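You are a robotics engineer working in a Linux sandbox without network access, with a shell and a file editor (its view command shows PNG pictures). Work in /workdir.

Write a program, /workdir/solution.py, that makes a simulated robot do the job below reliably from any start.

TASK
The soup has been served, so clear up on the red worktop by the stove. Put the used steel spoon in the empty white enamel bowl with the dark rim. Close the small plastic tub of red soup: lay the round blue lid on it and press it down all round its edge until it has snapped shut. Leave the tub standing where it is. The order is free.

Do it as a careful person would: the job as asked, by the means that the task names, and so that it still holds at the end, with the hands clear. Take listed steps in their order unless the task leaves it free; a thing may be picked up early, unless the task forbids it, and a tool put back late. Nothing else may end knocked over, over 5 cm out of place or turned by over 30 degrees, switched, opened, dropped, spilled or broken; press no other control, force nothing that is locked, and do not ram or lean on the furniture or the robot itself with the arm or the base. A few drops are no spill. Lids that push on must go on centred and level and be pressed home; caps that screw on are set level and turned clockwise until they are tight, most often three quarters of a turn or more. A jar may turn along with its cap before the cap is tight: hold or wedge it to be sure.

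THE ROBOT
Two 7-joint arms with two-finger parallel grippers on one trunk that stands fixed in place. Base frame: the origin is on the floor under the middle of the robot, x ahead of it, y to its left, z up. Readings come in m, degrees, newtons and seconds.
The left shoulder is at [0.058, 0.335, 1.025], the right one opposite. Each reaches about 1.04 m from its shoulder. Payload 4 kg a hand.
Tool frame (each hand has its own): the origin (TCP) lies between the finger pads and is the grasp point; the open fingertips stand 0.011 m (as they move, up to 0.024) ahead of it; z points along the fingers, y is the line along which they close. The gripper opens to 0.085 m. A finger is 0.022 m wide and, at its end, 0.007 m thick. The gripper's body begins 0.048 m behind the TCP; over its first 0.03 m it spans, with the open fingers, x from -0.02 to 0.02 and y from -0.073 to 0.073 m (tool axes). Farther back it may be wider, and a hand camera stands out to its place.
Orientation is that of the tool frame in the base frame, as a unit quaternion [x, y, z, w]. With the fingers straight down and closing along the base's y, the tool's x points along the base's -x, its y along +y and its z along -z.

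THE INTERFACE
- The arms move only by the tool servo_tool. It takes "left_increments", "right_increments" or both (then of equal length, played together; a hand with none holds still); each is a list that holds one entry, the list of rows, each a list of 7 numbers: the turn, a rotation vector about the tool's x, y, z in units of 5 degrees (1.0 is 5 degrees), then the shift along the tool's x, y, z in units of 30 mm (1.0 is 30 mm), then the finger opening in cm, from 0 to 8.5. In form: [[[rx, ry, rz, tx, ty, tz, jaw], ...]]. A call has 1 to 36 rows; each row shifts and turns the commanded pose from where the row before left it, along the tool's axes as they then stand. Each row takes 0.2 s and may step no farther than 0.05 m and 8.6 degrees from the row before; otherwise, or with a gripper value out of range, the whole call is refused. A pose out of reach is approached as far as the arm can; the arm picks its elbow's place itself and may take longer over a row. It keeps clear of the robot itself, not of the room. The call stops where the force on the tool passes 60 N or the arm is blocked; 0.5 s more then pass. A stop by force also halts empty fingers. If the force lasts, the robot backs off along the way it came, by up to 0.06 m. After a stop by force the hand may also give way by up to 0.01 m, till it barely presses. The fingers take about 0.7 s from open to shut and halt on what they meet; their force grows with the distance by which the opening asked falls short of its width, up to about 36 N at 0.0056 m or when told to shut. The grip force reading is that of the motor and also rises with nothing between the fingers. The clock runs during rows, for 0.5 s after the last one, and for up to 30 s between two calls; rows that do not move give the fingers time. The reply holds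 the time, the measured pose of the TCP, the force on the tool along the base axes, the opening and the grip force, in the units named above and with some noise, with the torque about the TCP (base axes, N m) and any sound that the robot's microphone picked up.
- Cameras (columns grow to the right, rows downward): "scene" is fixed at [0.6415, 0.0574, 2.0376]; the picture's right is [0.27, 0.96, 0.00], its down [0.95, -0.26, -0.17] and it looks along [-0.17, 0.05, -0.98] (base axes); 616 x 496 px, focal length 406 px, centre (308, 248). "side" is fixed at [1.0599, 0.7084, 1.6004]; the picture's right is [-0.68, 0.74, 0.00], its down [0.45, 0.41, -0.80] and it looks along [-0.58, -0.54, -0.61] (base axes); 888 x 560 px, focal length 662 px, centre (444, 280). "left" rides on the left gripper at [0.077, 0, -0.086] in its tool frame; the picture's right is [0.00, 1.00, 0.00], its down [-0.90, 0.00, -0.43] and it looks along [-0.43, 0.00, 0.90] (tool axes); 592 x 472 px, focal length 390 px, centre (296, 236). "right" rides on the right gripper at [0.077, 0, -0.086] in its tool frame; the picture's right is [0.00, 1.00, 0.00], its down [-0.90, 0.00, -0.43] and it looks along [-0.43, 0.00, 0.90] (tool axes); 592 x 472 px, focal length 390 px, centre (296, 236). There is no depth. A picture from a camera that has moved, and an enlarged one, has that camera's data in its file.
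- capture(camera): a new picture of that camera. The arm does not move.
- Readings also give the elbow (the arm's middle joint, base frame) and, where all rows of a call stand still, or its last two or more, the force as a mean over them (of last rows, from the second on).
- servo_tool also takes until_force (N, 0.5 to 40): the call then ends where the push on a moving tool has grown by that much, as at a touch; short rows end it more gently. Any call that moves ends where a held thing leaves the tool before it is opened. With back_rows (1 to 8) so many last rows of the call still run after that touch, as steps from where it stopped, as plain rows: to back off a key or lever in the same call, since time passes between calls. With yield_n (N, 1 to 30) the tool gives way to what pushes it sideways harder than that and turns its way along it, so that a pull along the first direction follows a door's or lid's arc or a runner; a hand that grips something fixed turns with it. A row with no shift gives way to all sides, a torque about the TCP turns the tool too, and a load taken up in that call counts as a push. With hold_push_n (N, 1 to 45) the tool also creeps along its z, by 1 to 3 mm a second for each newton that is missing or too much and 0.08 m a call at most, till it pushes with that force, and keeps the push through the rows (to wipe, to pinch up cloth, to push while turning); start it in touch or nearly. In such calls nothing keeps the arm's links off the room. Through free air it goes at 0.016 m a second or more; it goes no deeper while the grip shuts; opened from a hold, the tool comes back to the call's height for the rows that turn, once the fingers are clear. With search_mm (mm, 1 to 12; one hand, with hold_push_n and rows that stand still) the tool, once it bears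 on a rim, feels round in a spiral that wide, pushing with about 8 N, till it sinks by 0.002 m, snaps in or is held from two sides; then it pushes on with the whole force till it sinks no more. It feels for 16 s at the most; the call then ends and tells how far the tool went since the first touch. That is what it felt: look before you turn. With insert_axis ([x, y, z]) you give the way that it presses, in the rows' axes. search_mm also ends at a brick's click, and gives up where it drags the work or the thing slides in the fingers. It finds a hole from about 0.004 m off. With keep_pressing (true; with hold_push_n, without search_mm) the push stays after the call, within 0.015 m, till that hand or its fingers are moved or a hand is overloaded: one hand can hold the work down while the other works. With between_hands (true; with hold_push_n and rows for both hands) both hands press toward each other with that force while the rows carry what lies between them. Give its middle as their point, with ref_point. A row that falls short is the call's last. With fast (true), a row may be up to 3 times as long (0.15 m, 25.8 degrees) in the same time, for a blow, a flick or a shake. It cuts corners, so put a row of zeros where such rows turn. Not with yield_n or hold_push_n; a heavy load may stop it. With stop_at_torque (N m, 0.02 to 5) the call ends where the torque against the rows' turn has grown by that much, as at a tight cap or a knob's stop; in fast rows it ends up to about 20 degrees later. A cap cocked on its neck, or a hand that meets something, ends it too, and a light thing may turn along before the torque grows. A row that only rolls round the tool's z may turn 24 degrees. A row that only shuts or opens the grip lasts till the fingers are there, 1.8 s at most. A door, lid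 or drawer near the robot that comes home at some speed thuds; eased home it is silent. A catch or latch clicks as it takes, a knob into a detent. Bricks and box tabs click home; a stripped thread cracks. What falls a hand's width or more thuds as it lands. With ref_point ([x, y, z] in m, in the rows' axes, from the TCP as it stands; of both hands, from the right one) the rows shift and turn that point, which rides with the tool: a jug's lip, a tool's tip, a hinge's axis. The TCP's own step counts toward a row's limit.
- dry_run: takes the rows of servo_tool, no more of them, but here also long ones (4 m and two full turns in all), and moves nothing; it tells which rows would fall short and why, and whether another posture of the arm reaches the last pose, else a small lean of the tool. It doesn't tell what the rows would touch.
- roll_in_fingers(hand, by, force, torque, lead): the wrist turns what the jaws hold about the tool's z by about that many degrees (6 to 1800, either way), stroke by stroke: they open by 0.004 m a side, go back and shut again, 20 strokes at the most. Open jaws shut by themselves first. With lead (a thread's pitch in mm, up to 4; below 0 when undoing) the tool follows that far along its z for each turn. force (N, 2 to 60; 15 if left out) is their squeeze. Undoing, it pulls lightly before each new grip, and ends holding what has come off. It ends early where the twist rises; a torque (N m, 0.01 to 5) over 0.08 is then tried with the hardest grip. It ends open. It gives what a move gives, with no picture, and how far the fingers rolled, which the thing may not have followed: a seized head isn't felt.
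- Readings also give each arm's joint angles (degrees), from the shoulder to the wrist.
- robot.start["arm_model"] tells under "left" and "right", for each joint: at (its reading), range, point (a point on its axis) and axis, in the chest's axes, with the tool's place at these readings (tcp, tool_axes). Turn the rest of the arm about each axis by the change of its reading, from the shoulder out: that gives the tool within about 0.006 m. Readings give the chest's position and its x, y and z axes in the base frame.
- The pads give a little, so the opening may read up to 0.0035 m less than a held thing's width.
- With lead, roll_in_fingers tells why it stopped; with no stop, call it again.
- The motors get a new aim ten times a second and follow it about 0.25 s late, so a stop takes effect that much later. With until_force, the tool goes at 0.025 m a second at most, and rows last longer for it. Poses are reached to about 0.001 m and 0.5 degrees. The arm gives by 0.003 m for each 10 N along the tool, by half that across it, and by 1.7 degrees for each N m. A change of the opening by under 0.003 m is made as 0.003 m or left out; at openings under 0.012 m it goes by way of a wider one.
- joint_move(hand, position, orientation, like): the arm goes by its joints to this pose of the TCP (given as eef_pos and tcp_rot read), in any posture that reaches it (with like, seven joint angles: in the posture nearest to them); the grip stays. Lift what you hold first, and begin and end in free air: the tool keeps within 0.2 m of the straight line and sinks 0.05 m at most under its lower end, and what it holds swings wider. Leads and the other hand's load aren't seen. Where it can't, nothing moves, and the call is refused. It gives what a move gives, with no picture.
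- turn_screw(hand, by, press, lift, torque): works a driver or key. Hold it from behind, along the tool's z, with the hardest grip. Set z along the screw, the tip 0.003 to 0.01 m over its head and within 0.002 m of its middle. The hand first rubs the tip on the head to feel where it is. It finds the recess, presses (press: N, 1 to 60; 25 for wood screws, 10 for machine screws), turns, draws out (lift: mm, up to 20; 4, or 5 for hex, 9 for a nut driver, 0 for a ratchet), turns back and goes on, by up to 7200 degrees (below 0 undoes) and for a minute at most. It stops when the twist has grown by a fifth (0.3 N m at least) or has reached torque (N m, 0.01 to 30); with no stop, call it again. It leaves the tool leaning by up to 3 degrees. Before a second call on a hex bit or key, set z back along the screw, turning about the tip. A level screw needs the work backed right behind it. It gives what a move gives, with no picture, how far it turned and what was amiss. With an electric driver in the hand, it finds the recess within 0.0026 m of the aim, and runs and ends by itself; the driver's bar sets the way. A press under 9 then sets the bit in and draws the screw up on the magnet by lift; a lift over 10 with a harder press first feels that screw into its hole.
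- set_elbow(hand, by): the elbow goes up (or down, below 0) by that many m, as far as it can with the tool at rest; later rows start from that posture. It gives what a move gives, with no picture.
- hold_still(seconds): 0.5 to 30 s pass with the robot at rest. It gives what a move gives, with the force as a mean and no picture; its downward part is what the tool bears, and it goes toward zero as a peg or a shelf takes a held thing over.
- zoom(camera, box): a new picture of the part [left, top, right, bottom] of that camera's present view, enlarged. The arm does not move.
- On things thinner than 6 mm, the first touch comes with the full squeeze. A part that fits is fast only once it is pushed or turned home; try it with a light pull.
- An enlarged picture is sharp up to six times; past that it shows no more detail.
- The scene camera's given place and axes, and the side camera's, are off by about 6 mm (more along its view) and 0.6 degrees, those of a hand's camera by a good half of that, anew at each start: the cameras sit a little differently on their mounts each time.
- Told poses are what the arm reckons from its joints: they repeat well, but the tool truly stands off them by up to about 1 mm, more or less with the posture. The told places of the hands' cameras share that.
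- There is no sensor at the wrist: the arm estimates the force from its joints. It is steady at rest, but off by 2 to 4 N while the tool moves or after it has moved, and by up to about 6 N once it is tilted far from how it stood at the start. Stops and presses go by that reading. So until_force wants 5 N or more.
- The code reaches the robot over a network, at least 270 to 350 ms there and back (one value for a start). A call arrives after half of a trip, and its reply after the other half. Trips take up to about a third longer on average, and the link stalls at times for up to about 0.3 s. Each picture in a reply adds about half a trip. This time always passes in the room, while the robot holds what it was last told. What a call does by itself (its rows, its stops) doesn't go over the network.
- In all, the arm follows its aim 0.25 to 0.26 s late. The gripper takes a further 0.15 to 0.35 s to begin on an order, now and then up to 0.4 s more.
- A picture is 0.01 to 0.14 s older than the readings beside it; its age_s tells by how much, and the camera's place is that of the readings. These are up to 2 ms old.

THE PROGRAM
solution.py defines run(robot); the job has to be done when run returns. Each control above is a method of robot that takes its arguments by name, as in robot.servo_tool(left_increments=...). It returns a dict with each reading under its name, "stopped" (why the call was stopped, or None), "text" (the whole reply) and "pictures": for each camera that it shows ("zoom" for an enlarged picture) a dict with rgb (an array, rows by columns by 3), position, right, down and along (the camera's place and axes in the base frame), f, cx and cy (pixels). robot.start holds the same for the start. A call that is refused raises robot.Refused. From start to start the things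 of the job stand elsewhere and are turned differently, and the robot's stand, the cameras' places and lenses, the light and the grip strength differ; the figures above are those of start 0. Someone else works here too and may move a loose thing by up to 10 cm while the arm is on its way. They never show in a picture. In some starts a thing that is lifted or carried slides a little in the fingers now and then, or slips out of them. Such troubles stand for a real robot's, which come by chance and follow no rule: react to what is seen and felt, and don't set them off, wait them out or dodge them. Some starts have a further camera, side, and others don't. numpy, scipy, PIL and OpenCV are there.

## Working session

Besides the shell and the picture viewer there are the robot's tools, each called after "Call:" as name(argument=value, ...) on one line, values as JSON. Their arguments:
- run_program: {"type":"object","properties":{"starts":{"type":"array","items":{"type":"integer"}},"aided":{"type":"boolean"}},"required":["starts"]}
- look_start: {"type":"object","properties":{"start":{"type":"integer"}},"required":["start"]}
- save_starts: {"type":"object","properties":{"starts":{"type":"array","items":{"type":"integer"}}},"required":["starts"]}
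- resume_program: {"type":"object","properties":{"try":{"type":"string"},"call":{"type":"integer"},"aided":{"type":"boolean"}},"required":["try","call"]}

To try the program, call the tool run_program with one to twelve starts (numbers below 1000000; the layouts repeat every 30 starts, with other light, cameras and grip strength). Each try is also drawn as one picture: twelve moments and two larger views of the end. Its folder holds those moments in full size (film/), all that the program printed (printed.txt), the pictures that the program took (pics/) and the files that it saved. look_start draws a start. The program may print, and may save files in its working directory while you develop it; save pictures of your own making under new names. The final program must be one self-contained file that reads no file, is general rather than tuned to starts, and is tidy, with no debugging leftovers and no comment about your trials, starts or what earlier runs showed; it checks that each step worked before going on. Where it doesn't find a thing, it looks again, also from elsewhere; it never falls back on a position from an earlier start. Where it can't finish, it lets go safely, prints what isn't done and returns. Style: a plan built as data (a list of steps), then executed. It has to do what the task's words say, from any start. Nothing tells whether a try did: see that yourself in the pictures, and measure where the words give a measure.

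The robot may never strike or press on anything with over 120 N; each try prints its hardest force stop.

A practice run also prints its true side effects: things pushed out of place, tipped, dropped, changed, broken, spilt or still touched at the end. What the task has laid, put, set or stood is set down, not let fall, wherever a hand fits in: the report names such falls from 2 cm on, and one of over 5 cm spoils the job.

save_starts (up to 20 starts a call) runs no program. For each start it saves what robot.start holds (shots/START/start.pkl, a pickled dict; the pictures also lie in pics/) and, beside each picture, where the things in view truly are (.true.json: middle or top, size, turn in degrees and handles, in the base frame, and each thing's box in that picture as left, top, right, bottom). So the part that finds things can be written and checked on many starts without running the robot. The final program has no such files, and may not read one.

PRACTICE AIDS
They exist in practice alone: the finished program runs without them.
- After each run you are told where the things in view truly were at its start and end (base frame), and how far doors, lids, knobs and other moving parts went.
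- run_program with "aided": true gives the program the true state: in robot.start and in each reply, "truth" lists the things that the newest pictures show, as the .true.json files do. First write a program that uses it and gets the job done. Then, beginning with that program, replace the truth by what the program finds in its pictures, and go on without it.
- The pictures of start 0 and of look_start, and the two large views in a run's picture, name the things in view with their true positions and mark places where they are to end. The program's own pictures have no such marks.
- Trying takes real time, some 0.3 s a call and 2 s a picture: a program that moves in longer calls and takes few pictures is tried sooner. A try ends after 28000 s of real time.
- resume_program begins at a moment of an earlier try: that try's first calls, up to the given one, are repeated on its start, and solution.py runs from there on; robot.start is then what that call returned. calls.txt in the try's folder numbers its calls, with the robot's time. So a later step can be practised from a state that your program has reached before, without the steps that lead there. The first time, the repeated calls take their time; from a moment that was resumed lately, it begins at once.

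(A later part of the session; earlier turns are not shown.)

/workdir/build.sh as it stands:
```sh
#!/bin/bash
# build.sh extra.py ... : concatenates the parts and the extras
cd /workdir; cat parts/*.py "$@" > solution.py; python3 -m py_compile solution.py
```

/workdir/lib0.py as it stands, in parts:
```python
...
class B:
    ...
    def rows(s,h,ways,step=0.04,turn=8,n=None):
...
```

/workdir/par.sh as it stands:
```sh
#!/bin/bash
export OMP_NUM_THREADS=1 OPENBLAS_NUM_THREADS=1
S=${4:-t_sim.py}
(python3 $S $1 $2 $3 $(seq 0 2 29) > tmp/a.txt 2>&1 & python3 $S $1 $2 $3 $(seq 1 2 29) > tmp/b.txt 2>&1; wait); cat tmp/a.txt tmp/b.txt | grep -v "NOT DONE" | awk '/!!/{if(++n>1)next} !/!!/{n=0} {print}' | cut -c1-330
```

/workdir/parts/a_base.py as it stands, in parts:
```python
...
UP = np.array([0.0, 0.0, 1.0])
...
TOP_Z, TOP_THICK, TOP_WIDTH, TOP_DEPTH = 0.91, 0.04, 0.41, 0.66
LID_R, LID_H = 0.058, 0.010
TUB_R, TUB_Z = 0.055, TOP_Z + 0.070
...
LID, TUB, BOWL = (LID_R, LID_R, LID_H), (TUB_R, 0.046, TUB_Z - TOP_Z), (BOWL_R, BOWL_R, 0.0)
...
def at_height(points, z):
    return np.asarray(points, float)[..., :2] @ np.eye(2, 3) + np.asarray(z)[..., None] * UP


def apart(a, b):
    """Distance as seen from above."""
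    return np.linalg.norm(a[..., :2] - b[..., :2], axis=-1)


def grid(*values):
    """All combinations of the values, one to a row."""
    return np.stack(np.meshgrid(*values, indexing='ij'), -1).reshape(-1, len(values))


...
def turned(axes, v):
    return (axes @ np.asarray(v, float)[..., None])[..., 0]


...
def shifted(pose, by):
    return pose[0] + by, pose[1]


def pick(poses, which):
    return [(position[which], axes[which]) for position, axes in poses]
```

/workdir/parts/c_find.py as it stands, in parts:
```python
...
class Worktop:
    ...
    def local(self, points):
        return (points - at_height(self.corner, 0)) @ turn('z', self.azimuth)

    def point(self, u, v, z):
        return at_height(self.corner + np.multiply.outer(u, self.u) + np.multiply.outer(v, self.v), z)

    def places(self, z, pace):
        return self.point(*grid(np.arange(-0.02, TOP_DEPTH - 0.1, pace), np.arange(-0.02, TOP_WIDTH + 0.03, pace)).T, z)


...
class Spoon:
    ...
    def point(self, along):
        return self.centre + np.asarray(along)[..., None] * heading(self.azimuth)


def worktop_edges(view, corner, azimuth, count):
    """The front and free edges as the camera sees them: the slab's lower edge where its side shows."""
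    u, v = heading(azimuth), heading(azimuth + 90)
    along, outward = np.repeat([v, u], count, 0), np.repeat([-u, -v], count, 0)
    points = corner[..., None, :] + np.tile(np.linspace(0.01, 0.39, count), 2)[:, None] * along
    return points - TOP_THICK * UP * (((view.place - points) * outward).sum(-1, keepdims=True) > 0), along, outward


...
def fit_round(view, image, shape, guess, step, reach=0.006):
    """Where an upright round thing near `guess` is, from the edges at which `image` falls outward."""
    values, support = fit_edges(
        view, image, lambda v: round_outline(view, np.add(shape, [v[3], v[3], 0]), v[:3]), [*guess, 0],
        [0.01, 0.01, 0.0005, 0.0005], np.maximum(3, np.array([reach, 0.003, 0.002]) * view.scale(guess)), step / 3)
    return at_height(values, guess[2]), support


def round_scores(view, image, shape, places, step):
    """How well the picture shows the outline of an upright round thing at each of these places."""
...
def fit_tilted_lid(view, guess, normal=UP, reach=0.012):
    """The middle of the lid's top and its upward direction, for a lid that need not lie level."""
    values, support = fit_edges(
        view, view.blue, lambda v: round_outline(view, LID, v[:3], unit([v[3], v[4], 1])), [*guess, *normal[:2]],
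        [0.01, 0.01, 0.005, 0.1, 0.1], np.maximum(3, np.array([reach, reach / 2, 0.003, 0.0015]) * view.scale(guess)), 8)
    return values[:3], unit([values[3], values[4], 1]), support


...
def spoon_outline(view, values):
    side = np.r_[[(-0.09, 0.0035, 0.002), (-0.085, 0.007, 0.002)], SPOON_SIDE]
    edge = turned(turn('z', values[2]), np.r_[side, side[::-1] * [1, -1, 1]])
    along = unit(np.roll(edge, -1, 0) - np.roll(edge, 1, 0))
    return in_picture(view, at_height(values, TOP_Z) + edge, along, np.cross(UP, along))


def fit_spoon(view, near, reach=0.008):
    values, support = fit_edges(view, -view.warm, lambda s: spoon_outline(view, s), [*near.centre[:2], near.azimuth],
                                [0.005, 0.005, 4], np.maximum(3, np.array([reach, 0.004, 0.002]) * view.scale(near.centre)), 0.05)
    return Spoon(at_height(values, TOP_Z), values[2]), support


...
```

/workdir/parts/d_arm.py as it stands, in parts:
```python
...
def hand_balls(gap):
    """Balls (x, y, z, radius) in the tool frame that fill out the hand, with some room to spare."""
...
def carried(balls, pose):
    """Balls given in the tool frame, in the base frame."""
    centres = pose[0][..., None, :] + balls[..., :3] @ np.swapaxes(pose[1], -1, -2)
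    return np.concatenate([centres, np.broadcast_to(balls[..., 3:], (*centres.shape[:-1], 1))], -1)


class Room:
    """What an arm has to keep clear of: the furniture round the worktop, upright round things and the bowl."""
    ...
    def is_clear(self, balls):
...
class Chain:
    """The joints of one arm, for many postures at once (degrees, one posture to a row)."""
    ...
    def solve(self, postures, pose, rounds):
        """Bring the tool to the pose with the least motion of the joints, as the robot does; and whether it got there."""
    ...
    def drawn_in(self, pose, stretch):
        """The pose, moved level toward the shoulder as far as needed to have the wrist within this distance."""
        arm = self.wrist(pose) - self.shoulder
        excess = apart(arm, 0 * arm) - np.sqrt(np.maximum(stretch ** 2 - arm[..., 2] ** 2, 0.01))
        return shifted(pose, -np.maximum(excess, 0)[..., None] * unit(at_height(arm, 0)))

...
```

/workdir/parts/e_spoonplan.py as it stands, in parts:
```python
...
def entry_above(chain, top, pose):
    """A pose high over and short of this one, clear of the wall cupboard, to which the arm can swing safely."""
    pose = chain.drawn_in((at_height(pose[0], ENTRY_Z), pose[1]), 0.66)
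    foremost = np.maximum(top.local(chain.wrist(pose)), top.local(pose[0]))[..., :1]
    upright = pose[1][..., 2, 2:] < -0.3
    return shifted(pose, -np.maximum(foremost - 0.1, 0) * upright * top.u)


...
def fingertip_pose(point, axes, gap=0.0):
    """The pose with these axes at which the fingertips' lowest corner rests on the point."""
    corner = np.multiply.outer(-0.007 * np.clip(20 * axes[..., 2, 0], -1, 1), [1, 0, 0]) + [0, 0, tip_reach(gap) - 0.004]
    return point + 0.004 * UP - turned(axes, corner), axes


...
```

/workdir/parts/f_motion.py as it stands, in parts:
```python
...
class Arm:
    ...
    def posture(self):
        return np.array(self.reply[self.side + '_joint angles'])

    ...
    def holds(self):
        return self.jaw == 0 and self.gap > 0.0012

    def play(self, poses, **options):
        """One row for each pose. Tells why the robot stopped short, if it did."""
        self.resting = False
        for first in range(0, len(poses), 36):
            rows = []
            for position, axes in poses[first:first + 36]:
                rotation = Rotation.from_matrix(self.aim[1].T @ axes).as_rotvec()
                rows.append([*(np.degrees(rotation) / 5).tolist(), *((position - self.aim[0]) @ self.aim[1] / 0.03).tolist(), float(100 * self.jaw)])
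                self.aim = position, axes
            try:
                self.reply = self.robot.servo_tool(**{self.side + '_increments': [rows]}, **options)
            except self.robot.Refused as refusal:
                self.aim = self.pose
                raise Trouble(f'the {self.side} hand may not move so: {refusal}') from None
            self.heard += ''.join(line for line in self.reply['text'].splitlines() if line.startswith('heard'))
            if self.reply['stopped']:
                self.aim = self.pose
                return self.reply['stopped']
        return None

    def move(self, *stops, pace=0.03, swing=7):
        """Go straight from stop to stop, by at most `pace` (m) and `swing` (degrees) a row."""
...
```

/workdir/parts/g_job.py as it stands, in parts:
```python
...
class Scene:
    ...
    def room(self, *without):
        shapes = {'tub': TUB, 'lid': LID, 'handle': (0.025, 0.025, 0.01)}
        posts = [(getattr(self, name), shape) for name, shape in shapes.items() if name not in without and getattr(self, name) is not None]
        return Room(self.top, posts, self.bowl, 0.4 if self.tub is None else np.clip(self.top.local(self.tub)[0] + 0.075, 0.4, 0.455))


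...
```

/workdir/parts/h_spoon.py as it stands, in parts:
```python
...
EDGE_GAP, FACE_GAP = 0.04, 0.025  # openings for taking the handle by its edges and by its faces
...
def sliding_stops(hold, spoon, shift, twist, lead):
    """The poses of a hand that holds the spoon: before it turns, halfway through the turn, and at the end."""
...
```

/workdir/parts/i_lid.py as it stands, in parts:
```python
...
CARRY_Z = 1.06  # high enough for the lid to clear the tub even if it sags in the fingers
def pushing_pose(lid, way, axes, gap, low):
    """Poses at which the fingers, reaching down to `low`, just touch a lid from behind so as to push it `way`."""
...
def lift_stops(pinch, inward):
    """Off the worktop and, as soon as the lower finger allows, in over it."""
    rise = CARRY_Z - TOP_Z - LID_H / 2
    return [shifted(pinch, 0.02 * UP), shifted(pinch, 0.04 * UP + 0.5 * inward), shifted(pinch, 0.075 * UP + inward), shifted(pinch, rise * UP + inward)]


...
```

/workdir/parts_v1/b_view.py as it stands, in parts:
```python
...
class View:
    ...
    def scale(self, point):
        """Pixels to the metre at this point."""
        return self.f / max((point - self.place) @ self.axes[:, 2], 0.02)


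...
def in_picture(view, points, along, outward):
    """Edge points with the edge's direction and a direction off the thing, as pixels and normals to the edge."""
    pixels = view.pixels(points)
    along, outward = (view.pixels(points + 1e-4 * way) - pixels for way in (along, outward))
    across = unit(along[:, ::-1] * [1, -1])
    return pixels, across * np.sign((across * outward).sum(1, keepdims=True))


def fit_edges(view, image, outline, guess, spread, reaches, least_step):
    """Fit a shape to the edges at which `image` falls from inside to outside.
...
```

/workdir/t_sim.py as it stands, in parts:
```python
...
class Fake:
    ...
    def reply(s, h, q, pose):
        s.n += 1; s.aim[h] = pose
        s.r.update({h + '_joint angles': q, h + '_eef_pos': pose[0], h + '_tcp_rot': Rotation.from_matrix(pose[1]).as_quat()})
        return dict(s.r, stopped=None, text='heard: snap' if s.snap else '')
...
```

```bash
cd /workdir; grep -nE '^.{126,}$' parts/*.py | cut -c1-220
```

```text
parts/a_base.py:81:    count = max(np.linalg.norm(b[0] - a[0], axis=-1).max() / pace, np.degrees(np.linalg.norm(rotation, axis=-1)).max() / swing)
parts/c_find.py:48:    values, support = fit_edges(view, view.crimson, lambda w: in_picture(view, *worktop_edges(view, at_height(w, TOP_Z), w[2], 60)),
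parts/c_find.py:120:    return find_round(view, view.pale, TUB, top.places(TUB_Z, 0.004), 50, lambda inside: (inside(view.warm) > 0.2).mean() > 0.12)
parts/c_find.py:130:    tub, support = fit_round(rest, view.pale, TUB, places[round_scores(rest, view.pale, TUB, places, 50).argmax()], 50, 0.004)
parts/c_find.py:149:    lid = find_round(view, view.blue, LID, top.places(TOP_Z + LID_H, 0.004), 60, lambda inside: (inside(view.blue) > 15).mean() > 0.5)
parts/c_find.py:188:                                [0.005, 0.005, 4], np.maximum(3, np.array([reach, 0.004, 0.002]) * view.scale(near.centre)), 0.05)
parts/d_arm.py:75:        for axis, angle, link in zip(self.axes, np.radians(postures - self.rest).T, np.diff([*self.points, self.tcp], axis=0)):
parts/d_arm.py:89:            step = np.degrees(turned(effect, np.linalg.solve(effect.transpose(0, 2, 1) @ effect + 1e-4 * np.eye(6), miss[..., None])[..., 0]))
parts/d_arm.py:101:        seeds = np.outer(facing, [1, 0, 0, 0, 0, 0, 0]) + np.outer(elbow, [-0.9, 0, 1, 0, 0, 0, 0]) + [0, 35, 0, 80, 0, 45, 0]
parts/d_arm.py:122:        limbs = [points[:, a] + share * (points[:, b] - points[:, a]) for a, b in ((1, 3), (3, 5)) for share in (0.5, 0.75, 1)]
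parts/e_spoonplan.py:25:    return [back, chain.drawn_in((at_height(position, np.maximum(position[..., 2], 1.06)), axes), 0.71), entry_above(chain, top, back)]
parts/f_motion.py:10:        self.chain = Chain(robot.start['arm_model'][side], np.array(robot.start['chest position']), np.array(robot.start['chest axes']))
parts/f_motion.py:19:        return np.array(self.reply[self.side + '_eef_pos']), Rotation.from_quat(self.reply[self.side + '_tcp_rot']).as_matrix()
parts/f_motion.py:40:                rows.append([*(np.degrees(rotation) / 5).tolist(), *((position - self.aim[0]) @ self.aim[1] / 0.03).tolist(), float(100 * self.jaw)])
parts/f_motion.py:141:        knuckle = np.r_[grid((-0.015, 0.015), (half + 0.001, half + 0.025), [tip - 0.037]), grid((-0.02, 0.02), (0.008, 0.08), [-0.06])]
parts/f_motion.py:160:                best = (costs[batch[which]] + np.abs(postures[:, 2]) / 150 + np.abs(postures - self.posture).sum(1) / 1000).argmin()
parts/g_job.py:18:        return not (self.bowl is None or self.tub is None or self.lid is None or (self.spoon is None and self.handle is None))
parts/g_job.py:22:        return self.lid is not None and self.tub is not None and self.lid[2] > TUB_Z - 0.01 and apart(self.lid, self.tub) < 0.04
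parts/g_job.py:55:        posts = [(getattr(self, name), shape) for name, shape in shapes.items() if name not in without and getattr(self, name) is not None]
parts/g_job.py:56:        return Room(self.top, posts, self.bowl, 0.4 if self.tub is None else np.clip(self.top.local(self.tub)[0] + 0.075, 0.4, 0.455))
parts/h_spoon.py:56:    cost = np.where(choices, 10 / (1 + choices) + skew / 40 + 10 * np.abs(v - 0.23), 6 + skew / 15 + 20 * v) + np.abs(twist) / 180
parts/h_spoon.py:60:    path = Spoon(spoon.centre + np.r_[share * lead, lead + share * (1 - lead)][..., None] * shift, spoon.azimuth + np.r_[0 * share, share] * twist)
parts/h_spoon.py:93:    free = room.is_clear(carried(hand_balls(EDGE_GAP), shifted(fingertip_pose(scene.spoon.point(holds[0]), holds[1]), 0.006 * UP)))[h]
parts/h_spoon.py:100:            ways.append((side, posture, pick(stops[:2], best), (along[best], axes[best], pinched[best]), [values[best] for values in slide]))
parts/h_spoon.py:135:    arm.move(hold, *sliding_stops(hold, spoon, shift + planned.centre - spoon.centre, twist - askew, lead), pace=0.008, swing=5)
parts/i_lid.py:26:    """The lid on the worktop as seen from close by, and the worktop's edge with it; both have to be about where they were."""
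parts/i_lid.py:81:    return [shifted(pinch, 0.02 * UP), shifted(pinch, 0.04 * UP + 0.5 * inward), shifted(pinch, 0.075 * UP + inward), shifted(pinch, rise * UP + inward)]
parts/i_lid.py:93:    """The azimuths at which the hand takes the lid and lays it on, how far inward it lifts it, and the first stop and posture."""
parts/i_lid.py:98:    free = (apart(scene.lid + inward, scene.tub) > 0.122) & (scene.bowl is None or apart(scene.lid + inward, scene.bowl) > 0.145)
parts/i_lid.py:137:    lid, normal, support = max((fit_tilted_lid(view, edge + LID_R * axes[:, 2], axes[:, 1], 0.004) for axes in sags), key=lambda fit: fit[2])
parts/i_lid.py:185:    start = pushing_pose(at_height(scene.lid - 0.007 * way, TUB_Z + 0.002), way, axes, 0.0, TUB_Z - 0.009 - 0.022 * np.sin(np.radians(tilt)))
```

```bash
cd /workdir; rm -rf parts_v2; cp -r parts parts_v2; python3 - <<'E'
def sub(f, a, b):
    f = 'parts/' + f + '.py'
    s = open(f).read(); assert s.count(a) == 1, (f, a, s.count(a)); open(f, 'w').write(s.replace(a, b))
sub('a_base', '''    count = max(np.linalg.norm(b[0] - a[0], axis=-1).max() / pace, np.degrees(np.linalg.norm(rotation, axis=-1)).max() / swing)
    shares = np.linspace(0, 1, int(count - 1e-6) + 2)[1:]
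''', '''    distance, angle = (np.linalg.norm(change, axis=-1).max() for change in (b[0] - a[0], np.degrees(rotation)))
    shares = np.linspace(0, 1, int(max(distance / pace, angle / swing) - 1e-6) + 2)[1:]
''')
sub('c_find', '''    values, support = fit_edges(view, view.crimson, lambda w: in_picture(view, *worktop_edges(view, at_height(w, TOP_Z), w[2], 60)),
                                [*near.corner[:2], near.azimuth], [reach, reach, 50 * reach], reaches, 0.05)
''', '''    values, support = fit_edges(
        view, view.crimson, lambda w: in_picture(view, *worktop_edges(view, at_height(w, TOP_Z), w[2], 60)),
        [*near.corner[:2], near.azimuth], [reach, reach, 50 * reach], reaches, 0.05)
''')
sub('c_find', '''top.places(TUB_Z, 0.004), 50, lambda inside''', '''top.places(TUB_Z, 0.004), 50,
                      lambda inside''')
sub('c_find', '''    tub, support = fit_round(rest, view.pale, TUB, places[round_scores(rest, view.pale, TUB, places, 50).argmax()], 50, 0.004)
''', '''    guess = places[round_scores(rest, view.pale, TUB, places, 50).argmax()]
    tub, support = fit_round(rest, view.pale, TUB, guess, 50, 0.004)
''')
sub('c_find', '''0.004), 60, lambda inside''', '''0.004), 60,
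                     lambda inside''')
sub('c_find', '''    values, support = fit_edges(view, -view.warm, lambda s: spoon_outline(view, s), [*near.centre[:2], near.azimuth],
                                [0.005, 0.005, 4], np.maximum(3, np.array([reach, 0.004, 0.002]) * view.scale(near.centre)), 0.05)
''', '''    values, support = fit_edges(
        view, -view.warm, lambda s: spoon_outline(view, s), [*near.centre[:2], near.azimuth],
        [0.005, 0.005, 4], np.maximum(3, np.array([reach, 0.004, 0.002]) * view.scale(near.centre)), 0.05)
''')
sub('d_arm', '''        for axis, angle, link in zip(self.axes, np.radians(postures - self.rest).T, np.diff([*self.points, self.tcp], axis=0)):
''', '''        links = np.diff([*self.points, self.tcp], axis=0)
        for axis, angle, link in zip(self.axes, np.radians(postures - self.rest).T, links):
''')
sub('d_arm', '''            step = np.degrees(turned(effect, np.linalg.solve(effect.transpose(0, 2, 1) @ effect + 1e-4 * np.eye(6), miss[..., None])[..., 0]))
''', '''            damped = effect.transpose(0, 2, 1) @ effect + 1e-4 * np.eye(6)
            step = np.degrees(turned(effect, np.linalg.solve(damped, miss[..., None])[..., 0]))
''')
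sub('d_arm', '''        seeds = np.outer(facing, [1, 0, 0, 0, 0, 0, 0]) + np.outer(elbow, [-0.9, 0, 1, 0, 0, 0, 0]) + [0, 35, 0, 80, 0, 45, 0]
''', '''        seeds = np.tile([0.0, 35, 0, 80, 0, 45, 0], (len(which), 1))
        seeds[:, 0], seeds[:, 2] = facing - 0.9 * elbow, elbow
''')
sub('d_arm', '''(points[:, b] - points[:, a]) for a, b in''', '''(points[:, b] - points[:, a])
                 for a, b in''')
sub('e_spoonplan', '''    return [back, chain.drawn_in((at_height(position, np.maximum(position[..., 2], 1.06)), axes), 0.71), entry_above(chain, top, back)]
''', '''    raised = at_height(position, np.maximum(position[..., 2], 1.06)), axes
    return [back, chain.drawn_in(raised, 0.71), entry_above(chain, top, back)]
''')
sub('f_motion', '''        self.chain = Chain(robot.start['arm_model'][side], np.array(robot.start['chest position']), np.array(robot.start['chest axes']))
''', '''        chest, chest_axes = (np.array(robot.start[name]) for name in ('chest position', 'chest axes'))
        self.chain = Chain(robot.start['arm_model'][side], chest, chest_axes)
''')
sub('f_motion', '''        return np.array(self.reply[self.side + '_eef_pos']), Rotation.from_quat(self.reply[self.side + '_tcp_rot']).as_matrix()
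''', '''        position, orientation = (self.reply[self.side + name] for name in ('_eef_pos', '_tcp_rot'))
        return np.array(position), Rotation.from_quat(orientation).as_matrix()
''')
sub('f_motion', '''                rotation = Rotation.from_matrix(self.aim[1].T @ axes).as_rotvec()
                rows.append([*(np.degrees(rotation) / 5).tolist(), *((position - self.aim[0]) @ self.aim[1] / 0.03).tolist(), float(100 * self.jaw)])
''', '''                rotation = np.degrees(Rotation.from_matrix(self.aim[1].T @ axes).as_rotvec())
                shift = (position - self.aim[0]) @ self.aim[1]
                rows.append(np.r_[rotation / 5, shift / 0.03, 100 * self.jaw].tolist())
''')
sub('f_motion', '''[tip - 0.037]), grid((-0.02''', '''[tip - 0.037]),
                        grid((-0.02''')
sub('f_motion', '''                best = (costs[batch[which]] + np.abs(postures[:, 2]) / 150 + np.abs(postures - self.posture).sum(1) / 1000).argmin()
''', '''                effort = np.abs(postures[:, 2]) / 150 + np.abs(postures - self.posture).sum(1) / 1000
                best = (costs[batch[which]] + effort).argmin()
''')
sub('g_job', '''        return not (self.bowl is None or self.tub is None or self.lid is None or (self.spoon is None and self.handle is None))
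''', '''        return all(thing is not None for thing in (self.bowl, self.tub, self.lid, self.spoon or self.handle))
''')
sub('g_job', '''        return self.lid is not None and self.tub is not None and self.lid[2] > TUB_Z - 0.01 and apart(self.lid, self.tub) < 0.04
''', '''        if self.lid is None or self.tub is None:
            return False
        return self.lid[2] > TUB_Z - 0.01 and apart(self.lid, self.tub) < 0.04
''')
sub('g_job', '''        posts = [(getattr(self, name), shape) for name, shape in shapes.items() if name not in without and getattr(self, name) is not None]
        return Room(self.top, posts, self.bowl, 0.4 if self.tub is None else np.clip(self.top.local(self.tub)[0] + 0.075, 0.4, 0.455))
''', '''        posts = [(getattr(self, name), shape) for name, shape in shapes.items()
                 if name not in without and getattr(self, name) is not None]
        back = 0.4 if self.tub is None else np.clip(self.top.local(self.tub)[0] + 0.075, 0.4, 0.455)
        return Room(self.top, posts, self.bowl, back)
''')
sub('h_spoon', '''    cost = np.where(choices, 10 / (1 + choices) + skew / 40 + 10 * np.abs(v - 0.23), 6 + skew / 15 + 20 * v) + np.abs(twist) / 180
''', '''    cost = np.where(choices, 10 / (1 + choices) + skew / 40 + 10 * np.abs(v - 0.23), 6 + skew / 15 + 20 * v)
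    cost += np.abs(twist) / 180
''')
sub('h_spoon', '''[..., None] * shift, spoon.azimuth + np.r_''', '''[..., None] * shift,
                 spoon.azimuth + np.r_''')
sub('h_spoon', '''    free = room.is_clear(carried(hand_balls(EDGE_GAP), shifted(fingertip_pose(scene.spoon.point(holds[0]), holds[1]), 0.006 * UP)))[h]
''', '''    over_spoon = shifted(fingertip_pose(scene.spoon.point(holds[0]), holds[1]), 0.006 * UP)
    free = room.is_clear(carried(hand_balls(EDGE_GAP), over_spoon))[h]
''')
sub('h_spoon', '''            ways.append((side, posture, pick(stops[:2], best), (along[best], axes[best], pinched[best]), [values[best] for values in slide]))
''', '''            hold = along[best], axes[best], pinched[best]
            ways.append((side, posture, pick(stops[:2], best), hold, [values[best] for values in slide]))
''')
sub('h_spoon', '''    arm.move(hold, *sliding_stops(hold, spoon, shift + planned.centre - spoon.centre, twist - askew, lead), pace=0.008, swing=5)
''', '''    path = sliding_stops(hold, spoon, shift + planned.centre - spoon.centre, twist - askew, lead)
    arm.move(hold, *path, pace=0.008, swing=5)
''')
sub('i_lid', '''"""The lid on the worktop as seen from close by, and the worktop's edge with it; both have to be about where they were."""''',
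 '''"""See the lying lid and the worktop's edge from close by; both have to be about where they were."""''')
sub('i_lid', '''    rise = CARRY_Z - TOP_Z - LID_H / 2
    return [shifted(pinch, 0.02 * UP), shifted(pinch, 0.04 * UP + 0.5 * inward), shifted(pinch, 0.075 * UP + inward), shifted(pinch, rise * UP + inward)]
''', '''    stops = (0.02, 0), (0.04, 0.5), (0.075, 1), (CARRY_Z - TOP_Z - LID_H / 2, 1)
    return [shifted(pinch, rise * UP + share * inward) for rise, share in stops]
''')
sub('i_lid', '''"""The azimuths at which the hand takes the lid and lays it on, how far inward it lifts it, and the first stop and posture."""''',
 '''"""The hand's azimuths for taking the lid and laying it on, its lift inward, and its first stop and posture."""''')
sub('i_lid', '''    free = (apart(scene.lid + inward, scene.tub) > 0.122) & (scene.bowl is None or apart(scene.lid + inward, scene.bowl) > 0.145)
''', '''    free = apart(scene.lid + inward, scene.tub) > 0.122
    free &= scene.bowl is None or apart(scene.lid + inward, scene.bowl) > 0.145
''')
sub('i_lid', '''    lid, normal, support = max((fit_tilted_lid(view, edge + LID_R * axes[:, 2], axes[:, 1], 0.004) for axes in sags), key=lambda fit: fit[2])
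''', '''    fits = [fit_tilted_lid(view, edge + LID_R * axes[:, 2], axes[:, 1], 0.004) for axes in sags]
    lid, normal, support = max(fits, key=lambda fit: fit[2])
''')
sub('i_lid', '''    start = pushing_pose(at_height(scene.lid - 0.007 * way, TUB_Z + 0.002), way, axes, 0.0, TUB_Z - 0.009 - 0.022 * np.sin(np.radians(tilt)))
''', '''    low = TUB_Z - 0.009 - 0.022 * np.sin(np.radians(tilt))
    start = pushing_pose(at_height(scene.lid - 0.007 * way, TUB_Z + 0.002), way, axes, 0.0, low)
''')
E
grep -nE '^.{121,}$' parts/*.py | cut -c1-220
```

```text
parts/b_view.py:97:            change = np.linalg.solve(weighted @ slope + np.eye(len(values)), weighted @ miss - (values - guess) / spread)
parts/c_find.py:146:        [0.01, 0.01, 0.005, 0.1, 0.1], np.maximum(3, np.array([reach, reach / 2, 0.003, 0.0015]) * view.scale(guess)), 8)
parts/c_find.py:180:                      + [(0.061 - 0.0295 * np.cos(a), 0.019 * np.sin(a), 0.008) for a in np.radians(range(30, 170, 15))])
parts/c_find.py:227:    """The end of the handle of a spoon that leans in the bowl: a strip unlike both its sides, running out over the rim."""
parts/d_arm.py:15:               (0, half + 0.014, tip - 0.049, 0.015), (0, 0.044 + 0.15 * gap, -0.067, 0.018), (0.055, 0.03, -0.153, 0.032)]
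parts/d_arm.py:57:            free.append(np.hypot(apart(points, self.bowl) - BOWL_R - 0.001, np.maximum(points[..., 2] - BOWL_Z, 0)) - 0.005)
parts/d_arm.py:85:        """Bring the tool to the pose with the least motion of the joints, as the robot does; and whether it got there."""
parts/d_arm.py:97:        return ((postures > self.range[:, 0] + spare) & (postures < self.range[:, 1] - spare)).all(1) & (postures[:, 3] > 14)
parts/d_arm.py:100:        """For each pose six postures (three places of the elbow, the wrist bent either way): which pose, and the posture."""
parts/d_arm.py:131:        """Whether even motion of the joints between these postures keeps clear of the room and the hand near its line."""
parts/e_spoonplan.py:31:    corner = np.multiply.outer(-0.007 * np.clip(20 * axes[..., 2, 0], -1, 1), [1, 0, 0]) + [0, 0, tip_reach(gap) - 0.004]
parts/e_spoonplan.py:42:    """From where the hand looks at a thing that overhangs the worktop, down beside the worktop, and in over the thing."""
parts/f_motion.py:153:        which, postures = self.chain.postures_for(stops[0]) if len(stops[0][0]) else (np.zeros(0, int), np.zeros((0, 7)))
parts/g_job.py:7:    """Round things are given by the middle of their top. `spoon` lies on the worktop; `handle` stands out of the bowl."""
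parts/g_job.py:46:        """Whether a thing sliding along the path (first axis) keeps off the others, or at least comes no nearer to them."""
parts/h_spoon.py:27:    """Off the worktop, up past the rim, over the bowl, and down till the head is at its floor and the handle at its rim."""
parts/h_spoon.py:88:    """The cheapest way for either arm to slide the spoon: the arm, its first posture and stops, the hold and the slide."""
parts/h_spoon.py:100:        stops = [*approach_stops(arm.chain, scene.top, start), *path, lifted, *leaving_stops(arm.chain, scene.top, lifted)]
parts/h_spoon.py:112:    """Feel down to what the fingertips meet at this pose, and aim `press` (m) deeper. Returns the height of the touch."""
parts/h_spoon.py:151:        _, roll, azimuth, stops, costs = ways_to_bowl(job, Spoon(scene.spoon.centre[None], np.array([scene.spoon.azimuth])))
parts/i_lid.py:14:    points = grid((-0.011, 0, 0.011), (-half - 0.007, -half, half, half + 0.007), tip_reach(gap) - np.arange(0, 0.03, 0.001))
parts/i_lid.py:89:    return [edge_on(at_height(tub - radius * heading(azimuth), z + 0 * azimuth), azimuth, tilt) for radius, z, tilt in stops]
parts/i_lid.py:182:    """Push a lid that lies askew on the rim into place, from the side on which it hangs over and rising with its edge."""
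parts/i_lid.py:185:    veer, azimuth, tilt, roll = grid(np.arange(-60, 61, 20), np.arange(-45, 76, 15), (10, 25, 40, 50), (180, 120, 240)).T
parts/j_plan.py:59:        goal = min(open_goals, key=lambda goal: tried[goal.name] // 4)  # one that keeps failing lets the others go first
```

```bash
cd /workdir; ./build.sh xdev.py; (time ./par.sh both spoon 3) 2>&1 | cut -c1-200
```

```text
0 spoon 3 10s jm 26 (2s) rpinch[tilt 55 tw -105 ld 0.0 -> v 0.15 sk 14] (2s) lpinch[tilt 0 tw -30 ld 0.0 -> v 0.24 sk -16] roll -90 az 0 slide(0.07 0.02) off-44 
2 spoon 3 7s jm 21 (2s) lpinch[tilt 11 tw 15 ld 0.0 -> v 0.21 sk -20] roll 90 az 0 slide(0.16 0.02) off-24 
4 spoon 3 7s jm 23 (2s) lpinch[tilt 0 tw 30 ld 0.0 -> v 0.24 sk -13] roll 90 az 0 slide(0.13 0.02) off-70 
6 spoon 3 6s jm 21 (2s) lpinch[tilt 22 tw -75 ld 0.0 -> v 0.24 sk -12] roll -90 az 0 slide(0.12 0.02) off-29 
8 spoon 3 9s jm 22 (2s) lpinch[tilt 0 tw -105 ld 0.0 -> v 0.24 sk -19] roll -90 az 0 slide(0.15 0.02) off-52 
10 spoon 3 8s jm 21 (2s) lpinch[tilt 44 tw -90 ld 0.0 -> v 0.24 sk -14] roll 90 az 0 slide(0.17 0.02) off-47 
12 spoon 3 7s jm 21 (2s) lpinch[tilt 11 tw 0 ld 0.0 -> v 0.24 sk -18] roll -90 az 0 slide(0.17 0.02) off-63 
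14 spoon 3 8s jm 22 (2s) lPRESS[tilt 20 tw 45 ld 0.0 -> v 0.24 sk -18] roll 90 az 0 slide(0.08 0.02) off-67 
16 spoon 3 7s jm 22 (2s) lpinch[tilt 22 tw -90 ld 0.0 -> v 0.24 sk -7] roll -90 az -20 slide(0.15 0.02) off-52 
18 spoon 3 8s jm 23 (2s) lpinch[tilt 11 tw 105 ld 0.0 -> v 0.21 sk -11] roll -90 az 0 slide(0.07 0.02) off-34 
20 spoon 3 8s jm 23 (2s) lpinch[tilt 11 tw 120 ld 0.0 -> v 0.24 sk -9] roll 90 az 0 slide(0.08 0.02) off-2 
22 spoon 3 8s jm 24 (3s) rpinch[tilt 33 tw 105 ld 0.0 -> v 0.21 sk -32] roll -90 az -20 slide(0.17 0.02) off-67 
24 spoon 3 7s jm 21 (2s) lpinch[tilt 0 tw -105 ld 0.0 -> v 0.21 sk -14] roll -90 az 0 slide(0.12 0.02) off-30 
26 spoon 3 7s jm 22 (2s) lPRESS[tilt 20 tw 45 ld 0.0 -> v 0.21 sk -21] roll -90 az 0 slide(0.11 0.02) off-3 
28 spoon 3 7s jm 23 (2s) rpinch[tilt 22 tw 60 ld 0.0 -> v 0.18 sk -26] roll -90 az 0 slide(0.08 0.02) off-68 
1 spoon 3 8s jm 25 (2s) rpinch[tilt 33 tw 45 ld 0.0 -> v 0.24 sk -26] roll -90 az 0 slide(0.16 0.02) off-8 
3 spoon 3 7s jm 21 (2s) lpinch[tilt 0 tw -75 ld 0.0 -> v 0.24 sk -16] roll 90 az 0 slide(0.15 0.02) off-86 
5 spoon 3 11s jm 22 (3s) lpinch[tilt 22 tw 105 ld 0.0 -> v 0.15 sk -63] (2s) lpinch[tilt 0 tw 45 ld 0.5 -> v 0.24 sk -18] roll 90 az -20 slide(0.17 0.02) off-31 
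7 spoon 3 8s jm 21 (2s) lpinch[tilt 0 tw -90 ld 0.0 -> v 0.24 sk -7] roll -90 az 0 slide(0.13 0.02) off-30 
9 spoon 3 7s jm 21 (2s) lpinch[tilt 0 tw -90 ld 0.0 -> v 0.24 sk -11] roll -90 az 0 slide(0.14 0.02) off-58 
11 spoon 3 10s jm 23 (2s) lpinch[tilt 44 tw 30 ld 0.0 -> v 0.24 sk -51] (2s) lpinch[tilt 0 tw 30 ld 0.0 -> v 0.21 sk -21] roll 90 az 0 slide(0.12 0.02) off-41 
13 spoon 3 8s jm 21 (2s) lpinch[tilt 11 tw -105 ld 0.0 -> v 0.21 sk -22] roll -90 az 0 slide(0.08 0.02) off-21 
15 spoon 3 8s jm 21 (2s) lpinch[tilt 22 tw -15 ld 0.0 -> v 0.24 sk -5] roll -90 az -20 slide(0.17 0.02) off-53 
17 spoon 3 7s jm 23 (2s) lpinch[tilt 0 tw 135 ld 0.0 -> v 0.27 sk -9] roll 90 az 0 slide(0.13 0.02) off-43 
19 spoon 3 8s jm 25 (2s) rpinch[tilt 55 tw 105 ld 0.0 -> v 0.18 sk -26] roll 90 az 0 slide(0.15 0.02) off-86 
21 spoon 3 7s jm 21 (2s) lpinch[tilt 0 tw -90 ld 0.0 -> v 0.24 sk -17] roll -90 az 0 slide(0.13 0.02) off-37 
23 spoon 3 7s jm 21 (2s) lpinch[tilt 22 tw 15 ld 0.0 -> v 0.24 sk -11] roll -90 az -20 slide(0.17 0.02) off-5 
25 spoon 3 9s jm 22 (2s) lpinch[tilt 55 tw -90 ld 0.0 -> v 0.24 sk -8] roll -90 az -20 slide(0.15 0.02) off-46 
27 spoon 3 6s jm 21 (1s) lpinch[tilt 0 tw -90 ld 0.0 -> v 0.21 sk -10] roll -90 az -20 slide(0.15 0.02) off-71 
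29 spoon 3 8s jm 24 (2s) rpinch[tilt 55 tw 75 ld 0.0 -> v 0.18 sk -32] roll 90 az -20 slide(0.15 0.02) off-30 

real	1m59.291s
user	3m46.692s
sys	0m4.228s
```

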